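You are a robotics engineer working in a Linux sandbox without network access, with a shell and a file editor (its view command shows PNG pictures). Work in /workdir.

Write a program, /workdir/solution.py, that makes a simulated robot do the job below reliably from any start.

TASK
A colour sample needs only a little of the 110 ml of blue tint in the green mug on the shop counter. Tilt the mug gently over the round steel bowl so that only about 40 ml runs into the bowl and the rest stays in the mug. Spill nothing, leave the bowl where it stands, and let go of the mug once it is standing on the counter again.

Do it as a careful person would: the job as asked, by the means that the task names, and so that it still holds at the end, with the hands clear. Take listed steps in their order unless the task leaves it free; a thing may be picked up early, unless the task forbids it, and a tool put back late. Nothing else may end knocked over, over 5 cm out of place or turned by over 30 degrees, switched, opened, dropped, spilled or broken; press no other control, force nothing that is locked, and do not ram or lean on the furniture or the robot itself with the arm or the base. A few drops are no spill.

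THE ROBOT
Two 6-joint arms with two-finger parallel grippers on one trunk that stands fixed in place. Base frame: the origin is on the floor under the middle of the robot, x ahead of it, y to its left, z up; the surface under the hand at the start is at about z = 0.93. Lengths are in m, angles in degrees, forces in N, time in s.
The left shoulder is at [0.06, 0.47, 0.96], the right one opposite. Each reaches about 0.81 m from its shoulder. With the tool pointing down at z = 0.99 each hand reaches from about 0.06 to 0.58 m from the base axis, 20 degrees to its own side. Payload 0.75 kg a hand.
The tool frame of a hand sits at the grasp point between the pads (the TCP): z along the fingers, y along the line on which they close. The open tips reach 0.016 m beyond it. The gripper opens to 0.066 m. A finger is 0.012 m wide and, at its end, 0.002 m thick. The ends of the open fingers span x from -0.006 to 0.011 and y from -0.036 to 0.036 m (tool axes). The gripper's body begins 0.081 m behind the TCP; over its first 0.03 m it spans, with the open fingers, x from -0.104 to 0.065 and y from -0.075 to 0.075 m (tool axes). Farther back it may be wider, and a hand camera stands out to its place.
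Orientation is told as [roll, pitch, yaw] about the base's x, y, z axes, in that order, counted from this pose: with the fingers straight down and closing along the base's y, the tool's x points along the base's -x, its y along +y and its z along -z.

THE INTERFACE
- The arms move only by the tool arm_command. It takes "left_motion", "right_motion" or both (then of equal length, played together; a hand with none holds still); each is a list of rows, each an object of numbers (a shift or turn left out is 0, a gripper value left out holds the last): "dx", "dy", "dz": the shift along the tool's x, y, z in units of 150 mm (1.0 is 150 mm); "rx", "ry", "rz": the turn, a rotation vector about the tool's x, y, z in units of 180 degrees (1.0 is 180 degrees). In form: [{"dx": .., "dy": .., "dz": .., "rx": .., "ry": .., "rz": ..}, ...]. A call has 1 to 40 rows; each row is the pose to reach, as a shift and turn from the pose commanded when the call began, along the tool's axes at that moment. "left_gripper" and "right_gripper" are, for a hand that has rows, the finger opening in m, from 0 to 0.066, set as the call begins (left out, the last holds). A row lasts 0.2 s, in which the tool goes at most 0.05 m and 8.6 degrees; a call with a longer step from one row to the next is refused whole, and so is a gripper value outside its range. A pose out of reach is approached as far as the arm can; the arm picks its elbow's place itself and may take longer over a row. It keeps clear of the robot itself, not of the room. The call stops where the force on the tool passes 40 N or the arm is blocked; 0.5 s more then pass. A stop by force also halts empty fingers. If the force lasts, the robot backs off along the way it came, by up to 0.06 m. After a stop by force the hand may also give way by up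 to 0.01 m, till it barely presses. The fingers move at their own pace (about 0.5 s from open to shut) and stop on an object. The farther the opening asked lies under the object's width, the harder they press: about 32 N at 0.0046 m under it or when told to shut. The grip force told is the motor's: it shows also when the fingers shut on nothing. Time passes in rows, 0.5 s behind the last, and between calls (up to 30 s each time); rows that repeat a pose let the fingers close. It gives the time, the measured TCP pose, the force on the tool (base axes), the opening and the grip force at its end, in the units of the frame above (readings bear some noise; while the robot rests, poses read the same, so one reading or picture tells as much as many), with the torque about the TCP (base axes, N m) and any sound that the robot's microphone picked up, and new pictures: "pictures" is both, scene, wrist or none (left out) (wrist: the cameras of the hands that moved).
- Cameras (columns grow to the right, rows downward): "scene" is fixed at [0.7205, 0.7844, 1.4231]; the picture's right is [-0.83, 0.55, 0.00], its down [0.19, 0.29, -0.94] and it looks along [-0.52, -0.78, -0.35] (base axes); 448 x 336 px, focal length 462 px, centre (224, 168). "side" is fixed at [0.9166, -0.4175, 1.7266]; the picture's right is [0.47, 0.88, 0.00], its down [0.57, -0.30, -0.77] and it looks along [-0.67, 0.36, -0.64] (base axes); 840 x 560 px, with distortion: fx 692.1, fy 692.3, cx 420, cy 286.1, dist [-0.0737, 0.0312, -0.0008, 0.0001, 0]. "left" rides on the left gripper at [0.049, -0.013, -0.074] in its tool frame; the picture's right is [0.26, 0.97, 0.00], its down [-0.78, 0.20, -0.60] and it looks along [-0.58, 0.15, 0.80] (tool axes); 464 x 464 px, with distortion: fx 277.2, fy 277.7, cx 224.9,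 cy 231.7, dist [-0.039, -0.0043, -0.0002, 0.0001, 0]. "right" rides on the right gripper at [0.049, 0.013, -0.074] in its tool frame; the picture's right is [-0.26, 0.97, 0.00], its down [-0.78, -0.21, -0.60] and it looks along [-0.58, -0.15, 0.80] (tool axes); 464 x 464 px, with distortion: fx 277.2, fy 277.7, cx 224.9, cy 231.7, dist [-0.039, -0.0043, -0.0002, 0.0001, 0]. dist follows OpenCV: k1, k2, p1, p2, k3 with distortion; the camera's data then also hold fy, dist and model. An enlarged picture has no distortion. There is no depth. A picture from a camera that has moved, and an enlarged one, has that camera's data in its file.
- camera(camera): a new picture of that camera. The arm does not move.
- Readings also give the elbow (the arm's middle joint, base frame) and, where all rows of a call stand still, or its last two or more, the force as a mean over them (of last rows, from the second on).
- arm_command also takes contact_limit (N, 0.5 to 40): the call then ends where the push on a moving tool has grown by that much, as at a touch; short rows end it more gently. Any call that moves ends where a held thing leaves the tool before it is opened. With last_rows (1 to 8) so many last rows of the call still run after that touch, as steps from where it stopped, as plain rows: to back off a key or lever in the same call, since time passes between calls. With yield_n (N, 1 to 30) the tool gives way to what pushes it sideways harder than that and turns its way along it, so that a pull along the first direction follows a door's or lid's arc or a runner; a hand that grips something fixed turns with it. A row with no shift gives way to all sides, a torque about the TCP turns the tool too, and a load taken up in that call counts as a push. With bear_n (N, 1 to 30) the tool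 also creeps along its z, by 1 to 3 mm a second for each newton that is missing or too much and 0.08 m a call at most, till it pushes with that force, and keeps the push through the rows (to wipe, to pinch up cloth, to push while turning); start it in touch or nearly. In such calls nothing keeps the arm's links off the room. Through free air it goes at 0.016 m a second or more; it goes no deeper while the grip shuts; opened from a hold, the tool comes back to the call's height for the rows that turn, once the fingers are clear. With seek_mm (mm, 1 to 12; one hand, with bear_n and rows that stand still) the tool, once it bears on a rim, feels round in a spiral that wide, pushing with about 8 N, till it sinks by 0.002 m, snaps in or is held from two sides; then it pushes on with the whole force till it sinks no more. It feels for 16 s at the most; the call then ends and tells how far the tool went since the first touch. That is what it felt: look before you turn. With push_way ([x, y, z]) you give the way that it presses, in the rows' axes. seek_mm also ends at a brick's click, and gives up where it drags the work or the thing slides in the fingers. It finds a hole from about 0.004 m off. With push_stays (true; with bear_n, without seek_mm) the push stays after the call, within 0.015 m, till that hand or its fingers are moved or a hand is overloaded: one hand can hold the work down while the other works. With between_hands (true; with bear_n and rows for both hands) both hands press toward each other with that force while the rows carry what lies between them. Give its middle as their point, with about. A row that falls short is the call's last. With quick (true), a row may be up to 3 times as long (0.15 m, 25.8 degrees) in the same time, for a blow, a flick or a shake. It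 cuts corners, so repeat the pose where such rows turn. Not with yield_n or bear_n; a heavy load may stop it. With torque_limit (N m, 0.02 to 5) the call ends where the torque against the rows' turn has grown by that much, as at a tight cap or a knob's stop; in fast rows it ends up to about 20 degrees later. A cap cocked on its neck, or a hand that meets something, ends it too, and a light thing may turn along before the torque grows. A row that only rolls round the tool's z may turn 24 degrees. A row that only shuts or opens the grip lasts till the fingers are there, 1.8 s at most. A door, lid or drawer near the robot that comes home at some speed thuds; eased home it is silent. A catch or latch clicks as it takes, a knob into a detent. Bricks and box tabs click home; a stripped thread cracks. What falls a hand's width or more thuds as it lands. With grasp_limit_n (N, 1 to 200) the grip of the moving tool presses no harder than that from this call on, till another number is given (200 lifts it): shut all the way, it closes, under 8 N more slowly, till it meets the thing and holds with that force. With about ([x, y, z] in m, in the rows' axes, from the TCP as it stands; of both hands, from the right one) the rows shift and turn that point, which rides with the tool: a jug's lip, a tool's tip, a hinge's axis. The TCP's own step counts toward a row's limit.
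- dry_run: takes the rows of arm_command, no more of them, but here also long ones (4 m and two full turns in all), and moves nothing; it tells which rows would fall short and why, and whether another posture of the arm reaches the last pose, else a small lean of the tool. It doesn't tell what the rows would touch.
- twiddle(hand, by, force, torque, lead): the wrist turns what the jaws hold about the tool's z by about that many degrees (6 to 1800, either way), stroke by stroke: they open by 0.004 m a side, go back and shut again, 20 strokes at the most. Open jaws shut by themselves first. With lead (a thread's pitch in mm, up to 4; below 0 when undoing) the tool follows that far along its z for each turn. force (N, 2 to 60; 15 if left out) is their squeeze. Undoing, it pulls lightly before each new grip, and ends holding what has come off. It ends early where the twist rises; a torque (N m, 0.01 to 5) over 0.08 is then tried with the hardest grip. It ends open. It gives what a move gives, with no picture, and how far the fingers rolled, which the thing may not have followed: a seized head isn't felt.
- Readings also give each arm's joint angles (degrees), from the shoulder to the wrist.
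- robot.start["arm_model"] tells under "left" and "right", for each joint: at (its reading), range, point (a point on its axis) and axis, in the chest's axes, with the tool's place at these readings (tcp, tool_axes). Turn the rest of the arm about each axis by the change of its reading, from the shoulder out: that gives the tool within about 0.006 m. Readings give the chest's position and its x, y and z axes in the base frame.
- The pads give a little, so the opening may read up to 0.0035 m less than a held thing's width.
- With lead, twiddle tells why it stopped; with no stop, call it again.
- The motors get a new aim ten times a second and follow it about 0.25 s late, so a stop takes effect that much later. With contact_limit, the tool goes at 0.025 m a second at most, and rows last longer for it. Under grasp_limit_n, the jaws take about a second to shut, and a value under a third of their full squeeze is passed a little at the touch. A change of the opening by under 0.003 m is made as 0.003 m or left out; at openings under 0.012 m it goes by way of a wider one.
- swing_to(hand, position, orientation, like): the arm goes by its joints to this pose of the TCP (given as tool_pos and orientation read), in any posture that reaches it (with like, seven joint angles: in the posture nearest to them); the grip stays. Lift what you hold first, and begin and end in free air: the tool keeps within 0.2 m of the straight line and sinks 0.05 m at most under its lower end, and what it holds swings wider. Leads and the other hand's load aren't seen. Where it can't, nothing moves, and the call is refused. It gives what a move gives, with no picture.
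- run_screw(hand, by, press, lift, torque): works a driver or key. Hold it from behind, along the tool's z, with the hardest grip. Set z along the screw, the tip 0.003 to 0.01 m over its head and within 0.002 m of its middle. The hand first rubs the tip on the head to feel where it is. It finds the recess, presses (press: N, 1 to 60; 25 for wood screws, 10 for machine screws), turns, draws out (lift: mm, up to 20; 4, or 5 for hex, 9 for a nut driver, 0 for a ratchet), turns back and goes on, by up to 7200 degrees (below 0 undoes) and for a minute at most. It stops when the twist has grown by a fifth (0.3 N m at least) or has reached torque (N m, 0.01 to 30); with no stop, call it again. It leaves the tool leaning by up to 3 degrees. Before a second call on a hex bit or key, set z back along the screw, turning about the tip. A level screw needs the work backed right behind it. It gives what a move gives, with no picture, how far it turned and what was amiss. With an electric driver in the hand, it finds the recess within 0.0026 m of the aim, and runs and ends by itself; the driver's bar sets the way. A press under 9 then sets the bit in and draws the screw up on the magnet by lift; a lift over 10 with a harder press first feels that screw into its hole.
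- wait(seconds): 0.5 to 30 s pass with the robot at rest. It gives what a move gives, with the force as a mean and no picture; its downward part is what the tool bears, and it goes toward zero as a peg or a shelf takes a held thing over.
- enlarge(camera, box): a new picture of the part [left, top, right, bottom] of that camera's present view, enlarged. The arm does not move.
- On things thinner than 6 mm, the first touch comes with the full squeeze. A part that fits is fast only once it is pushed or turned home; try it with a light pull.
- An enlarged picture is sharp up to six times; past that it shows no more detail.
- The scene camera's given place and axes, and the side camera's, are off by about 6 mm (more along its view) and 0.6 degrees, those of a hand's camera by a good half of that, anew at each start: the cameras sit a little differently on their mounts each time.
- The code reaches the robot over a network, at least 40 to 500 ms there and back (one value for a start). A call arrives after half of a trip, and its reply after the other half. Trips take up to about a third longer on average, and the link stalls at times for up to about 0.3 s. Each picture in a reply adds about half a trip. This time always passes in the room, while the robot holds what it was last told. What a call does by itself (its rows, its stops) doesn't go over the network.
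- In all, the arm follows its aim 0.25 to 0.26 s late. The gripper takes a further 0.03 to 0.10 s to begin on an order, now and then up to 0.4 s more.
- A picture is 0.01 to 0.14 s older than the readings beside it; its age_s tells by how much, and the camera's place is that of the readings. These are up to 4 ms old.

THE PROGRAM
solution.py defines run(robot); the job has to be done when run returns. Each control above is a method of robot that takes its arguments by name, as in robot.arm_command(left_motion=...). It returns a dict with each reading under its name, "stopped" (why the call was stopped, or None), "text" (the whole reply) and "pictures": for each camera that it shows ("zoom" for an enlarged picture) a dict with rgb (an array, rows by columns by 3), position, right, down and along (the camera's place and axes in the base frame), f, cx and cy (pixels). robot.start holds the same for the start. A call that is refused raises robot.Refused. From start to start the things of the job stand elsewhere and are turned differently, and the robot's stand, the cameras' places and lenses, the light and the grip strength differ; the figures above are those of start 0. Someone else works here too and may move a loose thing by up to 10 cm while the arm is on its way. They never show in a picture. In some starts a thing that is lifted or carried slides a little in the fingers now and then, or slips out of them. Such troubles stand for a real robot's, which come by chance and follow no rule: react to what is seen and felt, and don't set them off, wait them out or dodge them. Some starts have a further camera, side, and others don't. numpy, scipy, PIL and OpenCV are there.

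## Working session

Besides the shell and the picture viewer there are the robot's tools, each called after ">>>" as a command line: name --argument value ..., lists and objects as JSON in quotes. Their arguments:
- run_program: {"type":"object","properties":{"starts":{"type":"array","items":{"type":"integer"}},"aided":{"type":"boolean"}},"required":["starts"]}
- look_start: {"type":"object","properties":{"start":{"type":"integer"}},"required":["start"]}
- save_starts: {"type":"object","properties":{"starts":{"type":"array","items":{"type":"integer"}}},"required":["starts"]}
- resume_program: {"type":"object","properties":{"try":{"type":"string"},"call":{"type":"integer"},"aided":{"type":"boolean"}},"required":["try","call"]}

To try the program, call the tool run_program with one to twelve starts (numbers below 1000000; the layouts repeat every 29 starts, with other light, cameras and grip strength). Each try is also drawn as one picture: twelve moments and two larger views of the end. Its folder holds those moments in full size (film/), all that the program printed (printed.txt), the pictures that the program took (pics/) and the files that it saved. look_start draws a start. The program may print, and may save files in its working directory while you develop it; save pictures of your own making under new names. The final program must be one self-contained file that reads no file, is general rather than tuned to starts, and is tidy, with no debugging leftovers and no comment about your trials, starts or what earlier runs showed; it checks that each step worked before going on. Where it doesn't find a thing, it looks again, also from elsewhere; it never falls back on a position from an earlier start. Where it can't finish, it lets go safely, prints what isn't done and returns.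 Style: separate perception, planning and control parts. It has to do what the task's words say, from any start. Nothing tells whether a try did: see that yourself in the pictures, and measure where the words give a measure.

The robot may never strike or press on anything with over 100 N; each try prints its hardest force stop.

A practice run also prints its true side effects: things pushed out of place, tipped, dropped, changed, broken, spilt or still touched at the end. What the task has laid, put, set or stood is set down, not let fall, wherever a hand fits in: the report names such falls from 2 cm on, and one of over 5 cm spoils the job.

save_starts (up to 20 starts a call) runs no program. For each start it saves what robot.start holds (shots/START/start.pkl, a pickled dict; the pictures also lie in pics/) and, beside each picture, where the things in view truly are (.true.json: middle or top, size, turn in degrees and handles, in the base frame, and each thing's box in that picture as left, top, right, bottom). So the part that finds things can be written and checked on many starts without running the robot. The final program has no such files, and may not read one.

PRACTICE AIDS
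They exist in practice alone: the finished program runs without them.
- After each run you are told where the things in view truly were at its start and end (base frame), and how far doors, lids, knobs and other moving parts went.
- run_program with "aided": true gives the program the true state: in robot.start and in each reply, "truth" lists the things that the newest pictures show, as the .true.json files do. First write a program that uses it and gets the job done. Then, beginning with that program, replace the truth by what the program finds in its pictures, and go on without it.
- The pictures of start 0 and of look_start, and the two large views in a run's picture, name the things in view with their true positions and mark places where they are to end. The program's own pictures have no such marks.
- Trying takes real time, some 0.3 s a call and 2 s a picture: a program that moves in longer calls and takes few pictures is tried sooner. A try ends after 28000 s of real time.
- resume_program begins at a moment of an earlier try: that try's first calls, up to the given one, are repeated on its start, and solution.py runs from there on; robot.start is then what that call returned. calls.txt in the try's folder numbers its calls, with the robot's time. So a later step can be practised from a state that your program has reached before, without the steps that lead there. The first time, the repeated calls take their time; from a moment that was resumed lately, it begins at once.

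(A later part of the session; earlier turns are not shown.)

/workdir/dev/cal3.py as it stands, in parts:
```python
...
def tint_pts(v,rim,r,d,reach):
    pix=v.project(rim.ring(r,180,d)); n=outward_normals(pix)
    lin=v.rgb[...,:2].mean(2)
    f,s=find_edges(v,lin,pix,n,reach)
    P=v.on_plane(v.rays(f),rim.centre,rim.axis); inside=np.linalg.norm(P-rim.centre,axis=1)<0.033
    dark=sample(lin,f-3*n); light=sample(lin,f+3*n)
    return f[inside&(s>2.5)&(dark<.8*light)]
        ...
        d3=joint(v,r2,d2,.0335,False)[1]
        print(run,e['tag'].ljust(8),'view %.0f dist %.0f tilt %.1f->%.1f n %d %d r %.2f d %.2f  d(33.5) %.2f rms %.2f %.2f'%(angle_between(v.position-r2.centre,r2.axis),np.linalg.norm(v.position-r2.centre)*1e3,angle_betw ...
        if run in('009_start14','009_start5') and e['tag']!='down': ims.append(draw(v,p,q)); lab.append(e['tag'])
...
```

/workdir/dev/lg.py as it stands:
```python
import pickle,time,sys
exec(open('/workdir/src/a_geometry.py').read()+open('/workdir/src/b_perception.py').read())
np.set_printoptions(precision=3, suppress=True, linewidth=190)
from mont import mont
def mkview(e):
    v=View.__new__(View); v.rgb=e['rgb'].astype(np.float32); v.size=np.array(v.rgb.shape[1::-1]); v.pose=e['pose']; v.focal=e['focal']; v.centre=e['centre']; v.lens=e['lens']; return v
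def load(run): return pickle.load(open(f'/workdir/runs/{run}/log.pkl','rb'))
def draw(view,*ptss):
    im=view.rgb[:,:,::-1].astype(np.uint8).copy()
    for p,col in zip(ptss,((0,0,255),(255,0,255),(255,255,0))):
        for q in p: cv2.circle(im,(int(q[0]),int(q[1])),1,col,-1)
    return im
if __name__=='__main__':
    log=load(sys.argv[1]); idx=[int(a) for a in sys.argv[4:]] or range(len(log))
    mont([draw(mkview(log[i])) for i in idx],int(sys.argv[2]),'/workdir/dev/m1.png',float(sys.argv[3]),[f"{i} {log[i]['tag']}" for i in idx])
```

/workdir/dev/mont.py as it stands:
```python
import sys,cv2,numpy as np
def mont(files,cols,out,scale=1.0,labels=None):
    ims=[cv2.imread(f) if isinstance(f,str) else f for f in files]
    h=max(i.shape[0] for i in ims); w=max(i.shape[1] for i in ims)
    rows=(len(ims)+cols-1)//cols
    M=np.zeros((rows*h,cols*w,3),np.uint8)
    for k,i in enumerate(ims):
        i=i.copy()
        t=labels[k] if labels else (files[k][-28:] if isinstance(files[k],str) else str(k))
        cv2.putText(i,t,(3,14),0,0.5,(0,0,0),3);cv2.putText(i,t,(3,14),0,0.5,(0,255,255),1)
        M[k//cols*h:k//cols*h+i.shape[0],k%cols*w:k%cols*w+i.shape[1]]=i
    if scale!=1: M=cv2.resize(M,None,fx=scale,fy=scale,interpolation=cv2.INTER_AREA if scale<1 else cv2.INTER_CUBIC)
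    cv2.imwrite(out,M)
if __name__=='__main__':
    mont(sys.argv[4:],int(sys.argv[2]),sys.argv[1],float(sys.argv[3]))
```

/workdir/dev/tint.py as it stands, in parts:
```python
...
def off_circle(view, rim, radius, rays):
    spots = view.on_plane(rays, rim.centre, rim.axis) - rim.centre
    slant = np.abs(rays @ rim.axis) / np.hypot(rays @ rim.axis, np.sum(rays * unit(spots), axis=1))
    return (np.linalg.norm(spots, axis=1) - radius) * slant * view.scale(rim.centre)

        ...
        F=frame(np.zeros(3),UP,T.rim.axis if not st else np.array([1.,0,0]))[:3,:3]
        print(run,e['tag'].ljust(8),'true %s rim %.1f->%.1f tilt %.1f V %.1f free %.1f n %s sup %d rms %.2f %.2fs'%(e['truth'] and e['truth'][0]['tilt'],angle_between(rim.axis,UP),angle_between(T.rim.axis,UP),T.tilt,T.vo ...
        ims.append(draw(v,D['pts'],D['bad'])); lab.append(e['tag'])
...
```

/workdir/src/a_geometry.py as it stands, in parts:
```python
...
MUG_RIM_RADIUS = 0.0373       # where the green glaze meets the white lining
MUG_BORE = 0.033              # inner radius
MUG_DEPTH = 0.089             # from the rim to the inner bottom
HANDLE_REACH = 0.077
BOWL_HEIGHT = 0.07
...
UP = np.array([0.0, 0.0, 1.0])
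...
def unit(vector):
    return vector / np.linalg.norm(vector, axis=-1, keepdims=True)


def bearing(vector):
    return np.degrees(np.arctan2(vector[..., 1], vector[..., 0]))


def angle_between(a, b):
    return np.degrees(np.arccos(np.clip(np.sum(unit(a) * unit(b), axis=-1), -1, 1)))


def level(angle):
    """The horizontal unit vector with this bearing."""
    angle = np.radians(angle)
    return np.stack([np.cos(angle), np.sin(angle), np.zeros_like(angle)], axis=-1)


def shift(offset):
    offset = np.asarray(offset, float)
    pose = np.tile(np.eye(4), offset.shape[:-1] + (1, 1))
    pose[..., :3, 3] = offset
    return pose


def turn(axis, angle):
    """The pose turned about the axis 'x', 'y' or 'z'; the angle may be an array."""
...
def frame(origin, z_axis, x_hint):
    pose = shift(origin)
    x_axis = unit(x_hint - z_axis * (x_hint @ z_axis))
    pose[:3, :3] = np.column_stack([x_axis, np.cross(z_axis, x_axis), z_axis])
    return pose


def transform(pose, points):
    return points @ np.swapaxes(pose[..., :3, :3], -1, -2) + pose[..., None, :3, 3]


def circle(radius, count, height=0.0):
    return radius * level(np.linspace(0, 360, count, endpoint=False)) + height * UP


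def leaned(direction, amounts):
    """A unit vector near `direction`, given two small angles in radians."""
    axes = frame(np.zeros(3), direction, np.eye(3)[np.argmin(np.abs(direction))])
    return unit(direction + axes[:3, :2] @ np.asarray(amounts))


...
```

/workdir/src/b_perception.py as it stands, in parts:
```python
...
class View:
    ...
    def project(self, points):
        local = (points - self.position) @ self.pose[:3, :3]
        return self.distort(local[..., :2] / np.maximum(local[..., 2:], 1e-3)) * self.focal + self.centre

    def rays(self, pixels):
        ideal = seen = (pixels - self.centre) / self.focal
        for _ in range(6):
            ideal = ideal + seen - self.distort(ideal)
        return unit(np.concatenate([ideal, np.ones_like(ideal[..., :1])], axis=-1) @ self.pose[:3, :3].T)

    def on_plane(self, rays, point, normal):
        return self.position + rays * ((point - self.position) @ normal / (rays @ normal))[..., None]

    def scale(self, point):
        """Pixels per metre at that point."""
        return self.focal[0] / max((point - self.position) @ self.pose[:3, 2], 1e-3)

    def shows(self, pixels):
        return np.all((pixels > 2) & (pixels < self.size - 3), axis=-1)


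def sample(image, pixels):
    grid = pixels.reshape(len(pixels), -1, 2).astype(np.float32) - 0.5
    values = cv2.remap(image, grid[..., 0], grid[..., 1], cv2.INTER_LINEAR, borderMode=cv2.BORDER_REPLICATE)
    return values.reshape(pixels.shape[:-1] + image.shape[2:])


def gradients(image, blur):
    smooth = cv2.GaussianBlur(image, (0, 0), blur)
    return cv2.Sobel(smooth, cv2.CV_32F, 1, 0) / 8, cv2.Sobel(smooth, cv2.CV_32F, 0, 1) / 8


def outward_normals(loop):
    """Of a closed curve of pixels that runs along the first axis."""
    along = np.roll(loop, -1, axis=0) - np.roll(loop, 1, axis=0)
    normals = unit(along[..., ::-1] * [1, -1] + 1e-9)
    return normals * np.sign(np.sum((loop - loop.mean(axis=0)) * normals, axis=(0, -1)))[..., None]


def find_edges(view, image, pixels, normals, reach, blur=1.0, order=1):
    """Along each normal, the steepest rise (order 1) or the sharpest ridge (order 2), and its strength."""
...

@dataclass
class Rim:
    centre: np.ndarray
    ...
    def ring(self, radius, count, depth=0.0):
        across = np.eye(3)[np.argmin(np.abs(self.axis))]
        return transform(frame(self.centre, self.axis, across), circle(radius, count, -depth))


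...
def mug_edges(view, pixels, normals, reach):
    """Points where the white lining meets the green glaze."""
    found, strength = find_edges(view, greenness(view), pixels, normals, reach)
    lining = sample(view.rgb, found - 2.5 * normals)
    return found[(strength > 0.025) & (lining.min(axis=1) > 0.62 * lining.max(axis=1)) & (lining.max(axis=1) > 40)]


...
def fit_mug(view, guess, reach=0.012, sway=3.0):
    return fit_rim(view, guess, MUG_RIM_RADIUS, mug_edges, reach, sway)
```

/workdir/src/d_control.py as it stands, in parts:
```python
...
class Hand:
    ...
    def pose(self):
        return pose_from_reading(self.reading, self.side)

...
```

View /workdir/dev/m1.png

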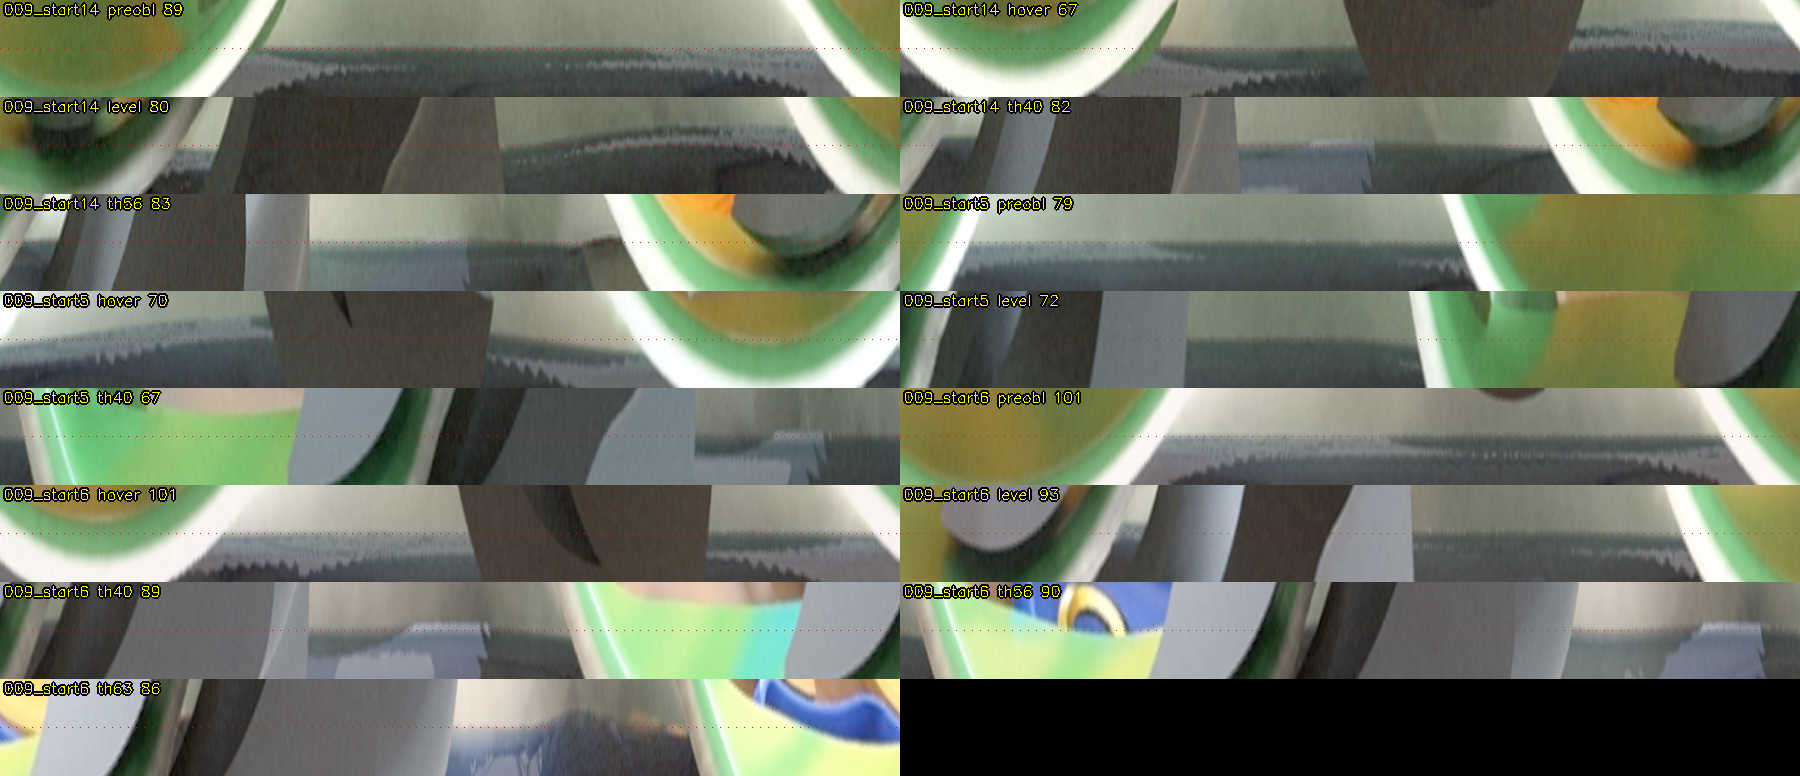

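```bash
cd /workdir/dev; cat > v3.py <<'E'
from tint import *
import cal3
def harm(p,v):
    # direction-space circle harmonics about the mean ray
    r=v.rays(p); c=unit(r.mean(0)); F=frame(np.zeros(3),c,v.pose[:3,0])[:3,:3]
    for _ in range(5):
        q=(r@F); q=q[:,:2]/q[:,2:]; ph=np.arctan2(q[:,1],q[:,0]); rad=np.linalg.norm(q,axis=1)
        A=np.column_stack([np.ones_like(ph)]+[f(k*ph) for k in (1,2,3,4) for f in (np.cos,np.sin)]); x=np.linalg.lstsq(A,rad,rcond=None)[0]
        c=unit(c+F[:,:2]@x[1:3]); F=frame(np.zeros(3),c,v.pose[:3,0])[:3,:3]
    return c,x*v.focal[0],(rad-A@x).std()*v.focal[0],ph,(rad-x[0])*v.focal[0]
for run in ['008_start6','009_start6','009_start5','009_start14','009_start15','009_start10']:
    for e in load(run):
        if 'top' not in e['tag']: continue
        v=mkview(e); rim=fit_mug(v,Rim(*e['rim']),0.003,0.3); d=.06 if e['tag']=='pretop' else {'008_start6':.062,'009_start6':.072,'009_start5':.068,'009_start14':.087}[run]
        pix=v.project(rim.ring(MUG_RIM_RADIUS,200)); q=mug_edges(v,pix,outward_normals(pix),3)
        p=cal3.tint_pts(v,rim,.0335,d,10)
        c1,x1,s1,*_=harm(q,v); c2,x2,s2,*_=harm(p,v)
        D=MUG_RIM_RADIUS/(x1[0]/v.focal[0]); D2=.0335/(x2[0]/v.focal[0]); ax=unit(c1*D-c2*D2)
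        print(run,e['tag'],v.size,v.focal.round(),v.centre,'rim',x1[[0,3,4,5,6,7,8]].round(2),'%.2f'%s1,'tint',x2[[0,3,4,5,6]].round(2),'%.2f'%s2,'d %.1f view %.1f axis'%((D2-D)*1e3,angle_between(-ax,c1)),np.degrees(ax[:2]).round(1))
E
python3 v3.py
```

```text
008_start6 pretop [464 464] [480. 480.] [271.5 256.6] rim [97.68  0.15 -0.33 -0.07  0.02 -0.02  0.08] 0.24 tint [66.44 -0.08  0.04  0.03  0.03] 0.11 d 58.7 view 5.4 axis [0.4 0.9]
008_start6 posttop [464 464] [480. 480.] [267.  258.4] rim [94.63  0.02 -0.48 -0.    0.07  0.07  0.03] 0.08 tint [64.01 -0.11 -0.   -0.02  0.02] 0.11 d 62.1 view 5.7 axis [0.4 1. ]
009_start6 pretop [464 464] [488. 488.] [278.5 249.6] rim [98.11  0.23 -0.42 -0.05  0.03 -0.01  0.05] 0.18 tint [66.94 -0.05 -0.    0.02  0.04] 0.11 d 58.7 view 5.2 axis [0.4 0.9]
009_start6 posttop [464 464] [500. 500.] [280.6 250. ] rim [95.64  0.21 -0.4  -0.    0.04  0.05  0.04] 0.10 tint [62.53 -0.08 -0.02 -0.03 -0.01] 0.08 d 72.9 view 4.4 axis [0.4 0.9]
009_start5 pretop [464 464] [465. 465.] [278.5 273.6] rim [98.72  0.05 -0.98 -0.01  0.08  0.04  0.01] 0.06 tint [64.63 -0.07 -0.14  0.01  0.11] 0.38 d 65.3 view 7.5 axis [-3.  -0.4]
009_start5 posttop [464 464] [463. 463.] [273.9 279.4] rim [95.81 -0.04 -0.89  0.    0.08  0.03  0.02] 0.06 tint [61.96 -0.03 -0.19  0.08  0.09] 0.40 d 70.1 view 6.7 axis [-3.  -0.5]
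009_start14 pretop [464 464] [480. 480.] [299.8 181.3] rim [98.33  0.2   0.17  0.01  0.03 -0.02 -0.01] 0.08 tint [65.82 -0.02 -0.09 -0.05 -0.09] 0.16 d 62.2 view 5.5 axis [-2.3 -1.1]
009_start14 posttop [464 464] [493. 493.] [302.5 175.4] rim [95.53  0.35  0.1   0.04  0.03  0.02  0.02] 0.08 tint [59.02 -0.05  0.   -0.02  0.  ] 0.16 d 87.3 view 4.6 axis [-2.4 -1.1]
009_start15 pretop [464 464] [472. 472.] [279.8 242. ] rim [98.36  0.09 -0.51  0.03  0.03  0.01 -0.  ] 0.07 tint [66.44  0.16 -0.11  0.06  0.  ] 0.13 d 59.1 view 3.1 axis [-2.5  1.8]
009_start10 pretop [464 464] [447. 447.] [285.2 227.9] rim [87.7   0.09 -0.44 -0.04  0.05  0.04  0.02] 0.09 tint [60.57 -0.04 -0.11  0.15 -0.13] 0.53 d 57.2 view 4.7 axis [1.4 0.4]
```

```bash
cd /workdir/dev; cat >> v3.py <<'E'
        C=v.position+c1*D
        for _ in range(3):
            F=frame(C,ax,np.array([1.,0,0])); X=transform(np.linalg.inv(F),v.on_plane(v.rays(q),C,ax)); yaw=e['truth'][0]['yaw']
            ph=np.radians(bearing(X)-yaw); rad=np.linalg.norm(X,axis=1)
            A=np.column_stack([np.ones_like(ph)]+[f(k*ph) for k in (1,2,3) for f in (np.cos,np.sin)]); x=np.linalg.lstsq(A,rad,rcond=None)[0]*1e3
            C=C+(x[1]*level(yaw)+x[2]*level(yaw+90))/1e3; ax=unit(C-(v.position+c2*D2))
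        print('      yaw',yaw,x[[0,3,4,5,6]].round(3),'amp %.3f dir rel %.0f abs %.0f'%(np.hypot(*x[3:5]),bearing(x[3:5])/2,(bearing(x[3:5])/2+yaw)%180),'camright',bearing(v.pose[:3,0]).round())
E
python3 v3.py | grep yaw
```

```text
      yaw -62.0 [37.423 -0.029 -0.199  0.03   0.002] amp 0.201 dir rel -49 abs 69 camright -128.0
      yaw -49.0 [37.431 -0.058 -0.184  0.024  0.017] amp 0.193 dir rel -54 abs 77 camright -128.0
      yaw -62.0 [37.416 -0.042 -0.191  0.021  0.007] amp 0.195 dir rel -51 abs 67 camright -127.0
      yaw -55.0 [37.374 -0.052 -0.184  0.011  0.014] amp 0.191 dir rel -53 abs 72 camright -128.0
      yaw -30.0 [37.517 -0.055 -0.169  0.031  0.004] amp 0.178 dir rel -54 abs 96 camright -117.0
      yaw -20.0 [37.466 -0.053 -0.175  0.029 -0.009] amp 0.183 dir rel -53 abs 107 camright -117.0
      yaw 175.0 [37.426 -0.083 -0.194  0.011 -0.005] amp 0.211 dir rel -57 abs 118 camright -49.0
      yaw -172.0 [37.38  -0.09  -0.181  0.016 -0.009] amp 0.203 dir rel -58 abs 130 camright -50.0
      yaw 69.0 [37.345 -0.026 -0.162  0.009  0.013] amp 0.164 dir rel -49 abs 20 camright -18.0
      yaw -64.0 [37.392 -0.013 -0.195  0.027  0.008] amp 0.195 dir rel -47 abs 69 camright -137.0
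```

```bash
cd /workdir/dev; cat > cal4.py <<'E'
from tint import *
import cal3
from scipy.sparse import lil_matrix
D0={('008_start6',0):58.5,('008_start6',1):62,('009_start6',0):58.5,('009_start6',1):72.5,('009_start5',0):65,('009_start5',1):69.5,('009_start14',0):62,('009_start14',1):87.2,('009_start15',0):59,('009_start10',0):57}
keys=list(D0); V=[]
def rim_res(v,rays,M,S):
    X=transform(np.linalg.inv(M),v.on_plane(rays,M[:3,3],M[:3,2])); ph=np.arctan2(X[:,1],X[:,0]); H=np.stack([np.cos(2*ph),np.sin(2*ph),np.cos(3*ph),np.sin(3*ph)],1)
    z=H@S[4:8]; r=rays@M[:3,:3]; X=X+r*(z/r[:,2])[:,None]
    rad=unit(X*[1,1,0]); slant=np.abs(r[:,2])/np.hypot(r[:,2],(r*rad).sum(1))
    return (np.hypot(X[:,0],X[:,1])-MUG_RIM_RADIUS-H@S[:4])*slant*v.scale(M[:3,3])
def pose(w,x): return frame(w['c']+x[:3],leaned(w['a'],x[3:5]),level(w['yaw']))
def res1(w,x,d,S):
    M=pose(w,x); v=w['v']
    return np.r_[rim_res(v,w['rq'],M,S)-S[9]*1e3,off_circle(v,Rim(M[:3,3]-d*M[:3,2],M[:3,2]),S[8]+S[11]*(d-.06)*1e3,w['rp'])-S[10]*1e3]
S=np.r_[-.00005,-.00018,0,0,0,0,0,0,.0335,0,0,0]
for run in ['008_start6','009_start6','009_start5','009_start14','009_start15','009_start10']:
    for i,e in enumerate(load(run)):
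        if e['tag'] not in('pretop','preobl','hover','hover2','posttop','postobl') and i!=7: continue
        v=mkview(e); rim=fit_mug(v,Rim(*e['rim']),0.003,0.3 if 'top' in e['tag'] else 3); k=keys.index((run,int(i>12)))
        w=dict(v=v,c=rim.centre,a=rim.axis,yaw=float(e['truth'][0]['yaw']),k=k,name=run+' '+e['tag']); x=np.zeros(5); d=D0[keys[k]]/1e3
        pix=v.project(rim.ring(MUG_RIM_RADIUS,200)); w['rq']=v.rays(mug_edges(v,pix,outward_normals(pix),2.5))
        for reach in (12,6,3):
            M=pose(w,x); w['rp']=v.rays(cal3.tint_pts(v,Rim(M[:3,3],M[:3,2]),.0335,d,reach))
            x=least_squares(lambda x:res1(w,x,d,S),x,loss='cauchy',f_scale=reach/5,x_scale=[.001]*3+[.02]*2).x
        w['x']=x; V.append(w)
n=len(V)
def unpack(p): return p[:5*n].reshape(n,5),p[5*n:5*n+len(keys)],p[5*n+len(keys):]
for free in ([0,1,8],[0,1,2,3,4,5,6,7,8],[0,1,2,3,4,5,6,7,8,9,10],list(range(12))):
    p0=np.r_[np.concatenate([w['x'] for w in V]),[D0[k]/1e3 for k in keys],S[free]]
    def res(p):
        X,D,s=unpack(p); T=S.copy(); T[free]=s
        return np.concatenate([res1(w,x,D[w['k']],T) for w,x in zip(V,X)])
    J=lil_matrix((len(res(p0)),len(p0)),dtype=int); o=0
    for j,w in enumerate(V):
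        m=len(w['rq'])+len(w['rp']); J[o:o+m,5*j:5*j+5]=1; J[o:o+m,5*n+w['k']]=1; J[o:o+m,5*n+len(keys):]=1; o+=m
    from scipy.optimize._numdiff import approx_derivative,group_columns
    g=group_columns(J); jac=lambda p:approx_derivative(res,p,method='2-point',sparsity=(J,g)).toarray()
    R=least_squares(res,p0,jac,loss='cauchy',f_scale=.4,x_scale='jac',max_nfev=30); X,D,s=unpack(R.x); T=S.copy(); T[free]=s
    print('cost',R.cost,'S',T*1e3,'\n D',D*1e3,'dV',np.pi*T[8]**2*1e6*(D[1:8:2]-D[0:8:2]))
for w,x in zip(V,X):
    r=res1(w,x,D[w['k']],T); M=pose(w,x); m=len(w['rq'])
    print(w['name'],'view %.0f'%angle_between(w['v'].position-M[:3,3],M[:3,2]),np.degrees(M[:2,2]).round(1),'%.2f %.2f'%(np.median(abs(r[:m]))*1.48,np.median(abs(r[m:]))*1.48))
E
time python3 cal4.py
```

```text
cost 181.35910343196016 S [-0.054 -0.19   0.     0.     0.     0.     0.     0.    33.452  0.     0.     0.   ] 
 D [58.807 62.148 58.783 72.531 65.185 69.733 62.064 87.253 58.537 56.99 ] dV [11.745 48.333 15.989 88.554]
cost 171.2758208718455 S [-0.042 -0.166  0.015  0.01  -0.101 -0.079 -0.016 -0.077 33.455  0.     0.     0.   ] 
 D [58.783 62.155 58.767 72.558 65.196 69.73  62.066 87.289 58.533 56.987] dV [11.856 48.491 15.942 88.686]
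cost 171.25557135456143 S [-0.042 -0.166  0.015  0.01  -0.1   -0.079 -0.016 -0.078 33.465 -0.059 -0.052  0.   ] 
 D [58.787 62.165 58.773 72.561 65.197 69.73  62.074 87.282 58.538 56.993] dV [11.883 48.512 15.95  88.691]
cost 170.02509613001808 S [-0.043 -0.168  0.013  0.012 -0.096 -0.074 -0.007 -0.078 33.472  0.478  0.295 -0.011] 
 D [59.066 62.264 59.06  72.085 65.2   69.482 62.206 85.856 58.851 57.37 ] dV [11.256 45.847 15.072 83.241]
008_start6 pretop view 6 [0.1 0.7] 0.07 0.10
008_start6 preobl view 24 [-0.3  0.7] 0.10 0.15
008_start6 hover view 23 [-0.3  0.7] 0.12 0.17
008_start6 down view 35 [-0.5  0.6] 0.19 0.21
008_start6 hover2 view 24 [-0.6  1. ] 0.17 0.20
008_start6 posttop view 6 [0.1 0.7] 0.07 0.11
008_start6 postobl view 24 [-0.3  0.8] 0.11 0.20
009_start6 pretop view 6 [0.1 0.7] 0.07 0.10
009_start6 preobl view 23 [-0.3  0.8] 0.09 0.17
009_start6 hover view 21 [-0.3  0.7] 0.13 0.24
009_start6 down view 31 [-0.4  0.6] 0.18 0.19
009_start6 hover2 view 25 [0.5 1.5] 0.20 0.21
009_start6 posttop view 5 [0.1 0.7] 0.08 0.09
009_start6 postobl view 22 [-0.2  0.8] 0.11 0.17
009_start5 pretop view 8 [-3.5 -0.7] 0.07 0.16
009_start5 preobl view 28 [-3.6 -1.1] 0.21 0.23
009_start5 hover view 22 [-3.5 -1.3] 0.17 0.18
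009_start5 down view 35 [-3.6 -1.7] 0.20 0.22
009_start5 hover2 view 25 [-3.2 -0.3] 0.34 0.16
009_start5 posttop view 7 [-3.5 -0.6] 0.08 0.13
009_start5 postobl view 26 [-3.7 -1.1] 0.13 0.27
009_start14 pretop view 6 [-2.  -1.4] 0.09 0.19
009_start14 preobl view 22 [-1.9 -1.6] 0.13 0.17
009_start14 hover view 21 [-1.6 -1.4] 0.17 0.22
009_start14 down view 33 [-1.2 -1.1] 0.18 0.23
009_start14 hover2 view 18 [-2.4 -1.1] 0.18 0.19
009_start14 posttop view 5 [-2.1 -1.3] 0.09 0.16
009_start14 postobl view 21 [-2.1 -1.4] 0.12 0.32
009_start15 pretop view 3 [-2.3  1.6] 0.10 0.19
009_start15 preobl view 19 [-2.1  1.8] 0.15 0.22
009_start15 hover view 19 [-1.9  1.9] 0.15 0.29
009_start15 down view 30 [-1.8  2.1] 0.13 0.13
009_start10 pretop view 5 [1.2 0.3] 0.12 0.14
009_start10 preobl view 24 [1.  0.1] 0.17 0.22
009_start10 hover view 22 [1.1 0.2] 0.23 0.16
009_start10 down view 34 [1.1 0.4] 0.16 3.81
real	0m15.081s
user	0m23.530s
sys	0m0.456s
```

```bash
cd /workdir; cp -r src dev/src_old
python3 - <<'E'
import re
p='/workdir/src/a_geometry.py'; s=open(p).read()
s=s.replace('''MUG_BORE = 0.033              # inner radius
MUG_DEPTH = 0.089             # from the rim to the inner bottom
''','''MUG_OVAL = (0.0002, -53.0)    # how much wider the rim is on its long axis, and that axis from the handle
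MUG_BORE = 0.03345            # inner radius
MUG_DEPTH = 0.0872            # from the rim to the inner bottom
''')
s=s.replace('''def leaned(direction, amounts):
    """A unit vector near `direction`, given two small angles in radians."""
    axes = frame(np.zeros(3), direction, np.eye(3)[np.argmin(np.abs(direction))])
    return unit(direction + axes[:3, :2] @ np.asarray(amounts))
''','''def nudged(pose, values):
    """The pose shifted along its own axes by three values, and leaned about its x and y by two more."""
    return pose @ shift(values[:3]) @ turn("x", values[3]) @ turn("y", values[4])
''')
open(p,'w').write(s)
p='/workdir/src/b_perception.py'; s=open(p).read()
s=s[:s.index('@dataclass\nclass Rim')]
s+='''def fit_curves(view, curves, finders, sways, reach):
    """Fit closed curves to edges that lie up to `reach` pixels off.

    `curves` gives their points for a vector of values, which are expected within `sways` of zero.
    Returns the values and, for each curve, the share of it that was seen.
    """
    sways, values = np.array(sways), np.zeros(len(sways))
    for search in np.geomspace(max(reach, 6), 2.5, 4):
        matches = []
        for points, finder in zip(curves(values), finders):
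            pixels = view.project(points)
            normals = outward_normals(pixels)
            found, good = finder(view, points, pixels, normals, search)
            if good.sum() < 12:
                return values, [0.0] * len(finders)
            matches.append((good, found[good], normals[good]))
        spread = max(search / 6, 0.4)

        def misses(trial):
            return [np.sum((view.project(points[good]) - found) * normals, axis=1)
                    for points, (good, found, normals) in zip(curves(trial), matches)]

        def residuals(trial):
            off = np.concatenate(misses(trial)) / spread
            return np.concatenate([np.sign(off) * np.sqrt(np.log1p(off ** 2)), 2 * trial / sways])

        values = least_squares(residuals, values, x_scale=sways, method="lm").x
    return values, [np.sum(np.abs(off) < 0.9) / len(match[0]) for off, match in zip(misses(values), matches)]


def greenness(view):
    red, green, blue = np.moveaxis(view.rgb, -1, 0)
    return (green - (red + blue) / 2) / (cv2.GaussianBlur(green, (0, 0), 3) + 25)


def mug_edges(view, points, pixels, normals, reach):
    """Where the white lining meets the green glaze."""
    found, strength = find_edges(view, greenness(view), pixels, normals, reach)
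    lining = sample(view.rgb, found - 2.5 * normals)
    return found, (strength > 0.025) & (lining.min(axis=1) > 0.62 * lining.max(axis=1)) & (lining.max(axis=1) > 40)


def mug_rim(mug):
    ring = circle(1.0, 200)
    radius = MUG_RIM_RADIUS + MUG_OVAL[0] * np.cos(np.radians(2 * (bearing(ring) - MUG_OVAL[1])))
    return transform(mug, ring * radius[:, None])


def fit_mug(view, guess, reach, sway):
    """The mug's pose, up to `reach` from the guess and leaning by about `sway`, and the share of the rim seen."""
    values, (seen,) = fit_curves(view, lambda trial: [mug_rim(nudged(guess, trial))], [mug_edges],
                                 [0.05] * 3 + [sway] * 2, reach * view.scale(guess[:3, 3]))
    return nudged(guess, values), seen


def tint_edge(mug, up, depth):
    """Where a surface with the normal `up`, which cuts the mug's axis at this depth, meets the wall."""
    ring = circle(MUG_BORE, 240)
    slope = up @ mug[:3, :3]
    return transform(mug, ring - (np.asarray(depth)[..., None] + ring @ slope / slope[2])[..., None] * UP)


def tint_volume(depth, tilt):
    across = np.linspace(-0.995, 0.995, 200)
    column = MUG_DEPTH - depth + across * MUG_BORE * np.tan(np.radians(tilt))
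    return 1e6 * np.pi * MUG_BORE ** 2 * np.average(column.clip(0), weights=np.sqrt(1 - across ** 2))


def shows_inside(view, mug, points):
    """Whether points of the inner wall show through the mug's mouth."""
    centre, axis = mug[:3, 3], mug[:3, 2]
    mouth = np.linalg.norm(view.on_plane(points - view.position, centre, axis) - centre, axis=-1)
    return (mouth < MUG_BORE - 0.001) & (np.abs((centre - points) @ axis - MUG_DEPTH / 2) < MUG_DEPTH / 2 - 0.004)


@dataclass
class Gauge:
    """What one picture tells of the mug and its contents."""
    mug: np.ndarray
    up: np.ndarray
    volume: float
    seen: float


def fit_tint(view, mug, up=None, sway=2.0):
    """Measure the tint in a mug whose rim was found; without `up`, the mug stands.  None if no edge shows."""
    shade = view.rgb[..., :2].mean(axis=2)
    depths = np.arange(0.03, 0.15, 0.0005)
    points = tint_edge(mug, mug[:3, 2] if up is None else up, depths).swapaxes(0, 1)
    pixels = view.project(points)
    normals = outward_normals(pixels)
    dx, dy = (sample(slope, pixels) for slope in gradients(np.log(shade + 15), 2.5))
    rise = dx * normals[..., 0] + dy * normals[..., 1] - 2 * np.abs(dx * normals[..., 1] - dy * normals[..., 0])
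    depth = depths[(rise.clip(0, 0.1) * shows_inside(view, mug, points)).sum(axis=0).argmax()]

    def tint_edges(view, points, pixels, normals, reach):
        found, strength = find_edges(view, shade, pixels, normals, reach)
        darker = sample(shade, found - 3 * normals) < 0.75 * sample(shade, found + 3 * normals)
        return found, (strength > 2) & darker & shows_inside(view, mug, points)

    def state(values):
        pose = nudged(mug, values)
        normal = pose[:3, 2] if up is None else (turn("x", values[6]) @ turn("y", values[7]))[:3, :3] @ up
        return pose, normal, depth + values[5]

    values, seen = fit_curves(view, lambda trial: [mug_rim(state(trial)[0]), tint_edge(*state(trial))],
                              [mug_edges, tint_edges], [0.05] * 3 + [5.0] * 2 + [0.05] + [sway] * 2, 12)
    pose, normal, depth = state(values)
    return Gauge(pose, normal, tint_volume(depth, angle_between(normal, pose[:3, 2])), seen[1]) if seen[1] > 0.08 else None
'''
open(p,'w').write(s)
E
cd dev; cat > t6.py <<'E'
from lg import *
for run in sys.argv[1:]:
    log=load(run); ims=[];lab=[]; hand=None
    for e in log:
        if e['rim'] is None: continue
        v=mkview(e); 
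        if e['tag'] in('shut','open') or hand is None or e['tag'] in('hover2','posttop','postobl'): hx=level(float(e['truth'][0]['yaw'])); hand=hx@e['tool'][:3,:3]
        elif e['tag'] in('preobl','hover','down'): hand=hx@e['tool'][:3,:3]
        else: hx=e['tool'][:3,:3]@hand
        M=frame(*e['rim'],hx); hand=M[:3,0]@e['tool'][:3,:3]
        t0=time.time(); M,sup=fit_mug(v,M,0.003,0.5 if 'top' in e['tag'] else 3)
        st=e['tag'] in('preobl','hover','hover2','postobl','open','pretop','posttop')
        G=fit_tint(v,M,None if st else UP)
        if G is None: print(e['tag'],'none'); continue
        F=frame(np.zeros(3),UP,G.mug[:3,2] if not st else np.array([1.,0,0]))[:3,:3]; G2=fit_tint(v,M,None if st else UP,0.01)
        print(run,e['tag'].ljust(8),'true %s rim %.1f->%.1f tilt %.1f V %.1f  Vfix %.1f n %s sup %.2f %.2f %.2fs'%(e['truth'] and e['truth'][0]['tilt'],angle_between(M[:3,2],UP),angle_between(G.mug[:3,2],UP),angle_between(G.up,G.mug[:3,2]),G.volume,G2.volume if G2 else 0,np.degrees((G.up@F)[:2]).round(1),sup,G.seen,time.time()-t0))
E
python3 t6.py 008_start6 009_start5 009_start14 009_start6 009_start15
```

```text
008_start6 pretop   true 0 rim 0.3->0.6 tilt 0.0 V 100.6  Vfix 100.6 n [0.1 0.6] sup 0.98 1.00 0.19s
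008_start6 preobl   true 0 rim 1.0->0.8 tilt 0.0 V 99.6  Vfix 99.6 n [-0.3  0.7] sup 0.65 0.39 0.23s
008_start6 hover    true 0 rim 0.8->0.7 tilt 0.0 V 99.4  Vfix 99.4 n [-0.3  0.6] sup 0.63 0.29 0.25s
008_start6 down     true 0 rim 0.9->0.9 tilt 1.0 V 99.9  Vfix 100.3 n [-0.  -0.4] sup 0.58 0.20 0.32s
008_start6 down     true 0 rim 1.0->1.0 tilt 1.2 V 99.8  Vfix 100.2 n [-0.1 -0.6] sup 0.57 0.20 0.39s
008_start6 down     true 3 rim 3.7->3.7 tilt 4.2 V 100.1  Vfix 99.8 n [-0.5  0. ] sup 0.57 0.29 0.34s
008_start6 shut     true 8 rim 8.9->8.8 tilt 8.9 V 100.3  Vfix 100.2 n [-0.1  0. ] sup 0.47 0.39 0.30s
008_start6 lift     true 1 rim 1.5->1.5 tilt 1.5 V 101.7  Vfix 102.8 n [ 0.2 -0.6] sup 0.47 0.18 0.18s
008_start6 level    true 3 rim 4.0->3.8 tilt 3.0 V 99.0  Vfix 102.4 n [ 1.1 -1.3] sup 0.53 0.24 0.21s
008_start6 th40     true 38 rim 40.6->40.5 tilt 40.9 V 94.9  Vfix 97.5 n [-0.4 -1.8] sup 0.64 0.22 0.32s
008_start6 th50     true 47 rim 49.3->49.2 tilt 49.4 V 94.4  Vfix 96.5 n [-0.2 -1.4] sup 0.64 0.23 0.31s
008_start6 th56     true 54 rim 56.3->56.1 tilt 55.9 V 95.2  Vfix 96.7 n [ 0.3 -1.2] sup 0.64 0.24 0.48s
008_start6 th60     true 57 rim 59.9->59.7 tilt 59.5 V 84.9  Vfix 92.9 n [ 0.2 -3.7] sup 0.61 0.21 0.53s
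008_start6 th63     true 60 rim 63.0->62.8 tilt 59.1 V 86.8  Vfix 93.8 n [ 3.7 -3.8] sup 0.60 0.22 0.41s
008_start6 th66     true 63 rim 65.9->65.8 tilt 64.1 V 86.1  Vfix 0.0 n [ 1.7 -2.9] sup 0.59 0.17 0.44s
008_start6 th69     true 66 rim 68.8->68.7 tilt 68.8 V 73.9  Vfix 76.3 n [-0.1 -1.1] sup 0.56 0.10 0.35s
008_start6 th72     true 69 rim 71.8->71.7 tilt 69.0 V 72.7  Vfix 0.0 n [ 2.7 -1.7] sup 0.55 0.08 0.49s
th72 none
th68 none
008_start6 th56     true 53 rim 55.4->55.3 tilt 54.5 V 83.7  Vfix 80.7 n [ 0.8 -0.7] sup 0.66 0.18 0.34s
008_start6 th40     true 38 rim 40.0->39.9 tilt 41.1 V 81.4  Vfix 86.2 n [-1.2 -1.6] sup 0.62 0.19 0.33s
008_start6 back     true 3 rim 3.9->3.7 tilt 3.5 V 89.1  Vfix 90.3 n [ 0.2 -0.6] sup 0.53 0.26 0.24s
008_start6 set      true 3 rim 4.0->3.9 tilt 2.9 V 88.6  Vfix 90.9 n [ 1.1 -0.5] sup 0.52 0.28 0.22s
008_start6 open     true 0 rim 1.2->1.2 tilt 0.0 V 88.2  Vfix 88.2 n [-0.7  0.9] sup 0.52 0.21 0.25s
008_start6 hover2   true 0 rim 1.2->1.2 tilt 0.0 V 88.0  Vfix 88.0 n [-0.6  1. ] sup 0.65 0.33 0.23s
008_start6 posttop  true 0 rim 0.3->0.7 tilt 0.0 V 88.4  Vfix 88.4 n [0.1 0.7] sup 1.00 1.00 0.17s
008_start6 postobl  true 0 rim 0.9->0.8 tilt 0.0 V 87.7  Vfix 87.7 n [-0.3  0.8] sup 0.63 0.46 0.19s
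009_start5 pretop   true 0 rim 0.8->3.5 tilt 0.0 V 76.7  Vfix 76.7 n [-3.5 -0.6] sup 1.00 0.98 0.19s
009_start5 preobl   true 0 rim 3.9->3.9 tilt 0.0 V 78.6  Vfix 78.6 n [-3.7 -1.2] sup 0.74 0.48 0.20s
009_start5 hover    true 0 rim 3.7->3.9 tilt 0.0 V 64.4  Vfix 64.4 n [-3.8 -0.9] sup 0.71 0.20 0.56s
009_start5 down     true 0 rim 4.0->4.1 tilt 4.3 V 68.2  Vfix 67.8 n [ 1.3 -3.3] sup 0.66 0.22 0.32s
009_start5 down     true 0 rim 4.0->3.9 tilt 4.2 V 66.1  Vfix 66.5 n [-0.1 -1.3] sup 0.57 0.29 0.32s
009_start5 shut     true 1 rim 4.1->4.3 tilt 4.2 V 77.0  Vfix 75.3 n [0.7 2.2] sup 0.46 0.26 0.37s
009_start5 lift     true 15 rim 16.8->17.3 tilt 15.1 V 71.0  Vfix 70.1 n [ 2.2 -0.3] sup 0.41 0.20 0.41s
009_start5 level    true 2 rim 6.0->6.0 tilt 6.0 V 74.0  Vfix 74.6 n [ 0.  -0.7] sup 0.35 0.23 0.50s
009_start5 th40     true 35 rim 37.6->38.1 tilt 37.4 V 70.6  Vfix 68.5 n [0.7 0.5] sup 0.40 0.16 0.20s
009_start5 th50     true 44 rim 47.0->47.0 tilt 47.4 V 68.4  Vfix 69.4 n [-0.4  0.8] sup 0.38 0.18 0.27s
009_start5 th56     true 51 rim 53.3->53.8 tilt 53.6 V 71.4  Vfix 69.5 n [0.2 1.7] sup 0.34 0.18 0.28s
009_start5 th60     true 55 rim 57.1->57.1 tilt 57.5 V 70.8  Vfix 70.0 n [-0.4  2. ] sup 0.32 0.18 0.36s
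009_start5 th63     true 59 rim 60.0->60.1 tilt 61.0 V 68.5  Vfix 70.1 n [-0.9  0.9] sup 0.33 0.15 0.39s
009_start5 th66     true 62 rim 62.8->63.0 tilt 62.3 V 70.9  Vfix 65.2 n [0.8 2.6] sup 0.32 0.15 0.50s
009_start5 th69     true 65 rim 66.0->65.4 tilt 65.0 V 68.1  Vfix 65.2 n [0.3 1.2] sup 0.33 0.13 0.40s
009_start5 th72     true 69 rim 69.4->68.8 tilt 70.0 V 62.7  Vfix 64.3 n [-1.2  0.4] sup 0.30 0.13 0.46s
009_start5 th75     true 72 rim 72.3->71.6 tilt 73.5 V 48.8  Vfix 52.1 n [-1.8  0.3] sup 0.30 0.12 0.41s
009_start5 th75     true 72 rim 72.6->71.3 tilt 71.8 V 54.4  Vfix 54.9 n [-0.5  0.4] sup 0.28 0.12 0.35s
009_start5 th71     true 67 rim 68.1->65.7 tilt 69.8 V 62.4  Vfix 0.0 n [-4.1  2. ] sup 0.30 0.12 0.57s
009_start5 th56     true 50 rim 52.3->52.3 tilt 53.2 V 54.6  Vfix 55.3 n [-0.9  1.8] sup 0.34 0.17 0.28s
009_start5 th40     true 33 rim 35.8->36.6 tilt 36.3 V 57.4  Vfix 56.5 n [0.3 0.9] sup 0.36 0.14 0.29s
009_start5 back     true 1 rim 5.0->4.6 tilt 2.2 V 64.5  Vfix 56.4 n [ 3.3 -1.8] sup 0.32 0.28 0.47s
009_start5 set      true 1 rim 3.1->2.4 tilt 2.0 V 64.5  Vfix 53.2 n [ 3.5 -1.7] sup 0.31 0.29 0.41s
009_start5 open     true 0 rim 4.2->2.5 tilt 0.0 V 52.1  Vfix 52.1 n [-2.4  0.4] sup 0.39 0.33 0.46s
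009_start5 hover2   true 0 rim 3.0->3.1 tilt 0.0 V 61.5  Vfix 61.5 n [-3.1 -0.2] sup 0.78 0.40 0.31s
009_start5 posttop  true 0 rim 0.6->3.5 tilt 0.0 V 60.3  Vfix 60.3 n [-3.4 -0.6] sup 1.00 0.99 0.23s
009_start5 postobl  true 0 rim 3.8->3.8 tilt 0.0 V 63.0  Vfix 63.0 n [-3.7 -1.2] sup 0.76 0.42 0.37s
009_start14 pretop   true 0 rim 0.4->2.5 tilt 0.0 V 88.2  Vfix 88.2 n [-2.  -1.4] sup 1.00 1.00 0.22s
009_start14 preobl   true 0 rim 2.6->2.5 tilt 0.0 V 88.7  Vfix 88.7 n [-1.9 -1.7] sup 0.66 0.51 0.25s
009_start14 hover    true 0 rim 2.3->1.9 tilt 0.0 V 67.5  Vfix 67.5 n [-1.9  0. ] sup 0.64 0.31 0.32s
009_start14 down     true 0 rim 1.4->1.5 tilt 6.3 V 93.4  Vfix 75.8 n [ 5.3 -4.9] sup 0.73 0.16 0.55s
009_start14 down     true 2 rim 3.4->3.3 tilt 5.7 V 75.1  Vfix 76.3 n [-2.1 -1.8] sup 0.75 0.19 0.37s
009_start14 down     true 4 rim 5.1->5.0 tilt 6.3 V 78.7  Vfix 80.2 n [-0.9 -2.1] sup 0.76 0.20 0.32s
009_start14 shut     true 6 rim 7.1->7.2 tilt 7.9 V 81.9  Vfix 81.3 n [-0.7 -0.1] sup 0.62 0.23 0.30s
009_start14 lift     true 19 rim 20.8->20.5 tilt 20.0 V 84.9  Vfix 87.5 n [ 0.5 -1.3] sup 0.60 0.30 0.32s
009_start14 level    true 2 rim 5.1->4.7 tilt 10.1 V 79.1  Vfix 90.0 n [-4.9 -3. ] sup 0.59 0.15 0.57s
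009_start14 th40     true 38 rim 40.9->40.8 tilt 40.8 V 83.0  Vfix 83.6 n [ 0.1 -0.7] sup 0.67 0.28 0.36s
009_start14 th50     true 48 rim 50.2->50.1 tilt 50.1 V 81.5  Vfix 82.8 n [-0.  -0.9] sup 0.66 0.28 0.35s
009_start14 th56     true 54 rim 56.4->56.3 tilt 55.8 V 82.9  Vfix 82.7 n [ 0.5 -0.9] sup 0.66 0.28 0.41s
009_start14 th60     true 58 rim 60.1->60.0 tilt 60.4 V 78.3  Vfix 82.3 n [-0.4 -1.7] sup 0.67 0.25 0.41s
009_start14 th66     true 64 rim 66.4->66.3 tilt 65.2 V 84.3  Vfix 80.5 n [ 1.1 -0.5] sup 0.66 0.17 0.46s
009_start14 th72     true 70 rim 72.1->72.1 tilt 70.9 V 59.9  Vfix 0.0 n [ 1.2 -2.4] sup 0.64 0.11 0.36s
009_start14 th78     true 76 rim 78.3->78.1 tilt 77.3 V 41.0  Vfix 0.0 n [0.9 0.1] sup 0.65 0.09 0.40s
th84 none
th90 none
th96 none
th102 none
th102 none
th98 none
th56 none
th40 none
back none
set none
open none
hover2 none
posttop none
postobl none
009_start6 pretop   true 0 rim 0.3->0.7 tilt 0.0 V 100.7  Vfix 100.7 n [0.1 0.7] sup 0.99 1.00 0.17s
009_start6 preobl   true 0 rim 0.8->0.8 tilt 0.0 V 99.9  Vfix 99.9 n [-0.3  0.7] sup 0.63 0.54 0.21s
009_start6 hover    true 0 rim 0.9->0.7 tilt 0.0 V 99.2  Vfix 99.2 n [-0.3  0.7] sup 0.65 0.36 0.25s
009_start6 down     true 0 rim 0.9->0.8 tilt 0.7 V 100.2  Vfix 100.3 n [ 0.1 -0. ] sup 0.61 0.28 0.29s
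009_start6 down     true 0 rim 0.9->0.8 tilt 1.1 V 100.0  Vfix 100.1 n [-0.2 -0.3] sup 0.59 0.23 0.36s
009_start6 shut     true 2 rim 2.7->2.7 tilt 2.5 V 100.1  Vfix 100.4 n [0.2 0.2] sup 0.51 0.30 0.25s
009_start6 lift     true 13 rim 14.0->13.9 tilt 13.7 V 97.4  Vfix 100.7 n [ 0.4 -1.7] sup 0.54 0.20 0.25s
009_start6 level    true 1 rim 1.7->1.6 tilt 2.5 V 97.4  Vfix 101.0 n [ 0.2 -2.1] sup 0.54 0.27 0.56s
009_start6 th40     true 39 rim 40.8->40.8 tilt 41.3 V 96.8  Vfix 98.9 n [-0.5 -0.7] sup 0.61 0.17 0.21s
009_start6 th50     true 48 rim 49.4->49.3 tilt 50.3 V 94.9  Vfix 99.0 n [-0.9 -0.9] sup 0.59 0.20 0.20s
009_start6 th56     true 55 rim 56.1->56.0 tilt 57.0 V 93.5  Vfix 98.8 n [-1.  -1.2] sup 0.60 0.17 0.24s
009_start6 th60     true 59 rim 60.4->60.4 tilt 61.3 V 90.3  Vfix 95.0 n [-0.9 -0.7] sup 0.57 0.16 0.30s
009_start6 th63     true 61 rim 62.8->62.8 tilt 61.3 V 90.4  Vfix 85.5 n [ 1.5 -0.9] sup 0.56 0.17 0.51s
009_start6 th66     true 64 rim 66.0->65.9 tilt 64.2 V 91.3  Vfix 89.2 n [ 1.8 -0.5] sup 0.54 0.09 0.37s
th69 none
th72 none
th75 none
th78 none
th78 none
th74 none
009_start6 th56     true 54 rim 55.4->55.4 tilt 57.0 V 48.8  Vfix 52.9 n [-1.6 -0.6] sup 0.65 0.13 0.31s
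009_start6 th40     true 38 rim 39.4->39.4 tilt 41.1 V 50.5  Vfix 54.0 n [-1.7  0.4] sup 0.66 0.12 0.28s
009_start6 back     true 3 rim 3.9->3.8 tilt 4.8 V 55.1  Vfix 57.2 n [-0.9 -1.1] sup 0.55 0.22 0.69s
009_start6 set      true 0 rim 1.2->1.1 tilt 1.2 V 55.3  Vfix 57.6 n [ 0.7 -1.2] sup 0.55 0.26 0.59s
009_start6 open     true 0 rim 1.5->1.4 tilt 0.0 V 53.2  Vfix 53.2 n [0.4 1.3] sup 0.66 0.24 0.52s
009_start6 hover2   true 0 rim 1.7->1.6 tilt 0.0 V 51.9  Vfix 51.9 n [0.6 1.4] sup 0.77 0.38 0.30s
009_start6 posttop  true 0 rim 0.3->0.7 tilt 0.0 V 50.8  Vfix 50.8 n [0.2 0.7] sup 1.00 1.00 0.16s
009_start6 postobl  true 0 rim 0.6->0.8 tilt 0.0 V 51.8  Vfix 51.8 n [-0.1  0.8] sup 0.64 0.43 0.21s
009_start15 pretop   true 0 rim 0.3->2.8 tilt 0.0 V 99.9  Vfix 99.9 n [-2.3  1.6] sup 1.00 1.00 0.18s
009_start15 preobl   true 0 rim 2.5->2.6 tilt 0.0 V 101.6  Vfix 101.6 n [-2.   1.7] sup 0.75 0.55 0.25s
009_start15 hover    true 0 rim 2.5->2.7 tilt 0.0 V 101.1  Vfix 101.1 n [-1.9  1.9] sup 0.73 0.35 0.29s
009_start15 down     true 0 rim 2.9->2.9 tilt 1.7 V 101.0  Vfix 101.2 n [ 1.2 -0.3] sup 0.79 0.29 0.48s
009_start15 down     true 0 rim 2.7->2.7 tilt 4.1 V 93.1  Vfix 91.3 n [ 2.4 -4.1] sup 0.76 0.21 0.36s
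009_start15 down     true 0 rim 2.8->2.8 tilt 3.6 V 92.9  Vfix 92.1 n [ 3.4 -3.6] sup 0.78 0.22 0.46s
009_start15 shut     true 2 rim 3.7->3.5 tilt 1.9 V 89.0  Vfix 89.6 n [ 4.  -1.8] sup 0.65 0.28 0.67s
009_start15 lift     true 4 rim 4.4->3.7 tilt 3.8 V 88.8  Vfix 93.7 n [ 1.9 -3.4] sup 0.64 0.27 0.35s
009_start15 level    true 1 rim 3.8->3.9 tilt 0.6 V 88.7  Vfix 92.9 n [ 4.3 -0.4] sup 0.61 0.24 0.49s
009_start15 th40     true 48 rim 48.1->47.9 tilt 48.4 V 102.9  Vfix 108.8 n [-0.5 -2.3] sup 0.57 0.25 0.37s
009_start15 th50     true 49 rim 49.3->49.2 tilt 50.2 V 99.6  Vfix 108.1 n [-0.9 -3.1] sup 0.56 0.28 0.35s
```

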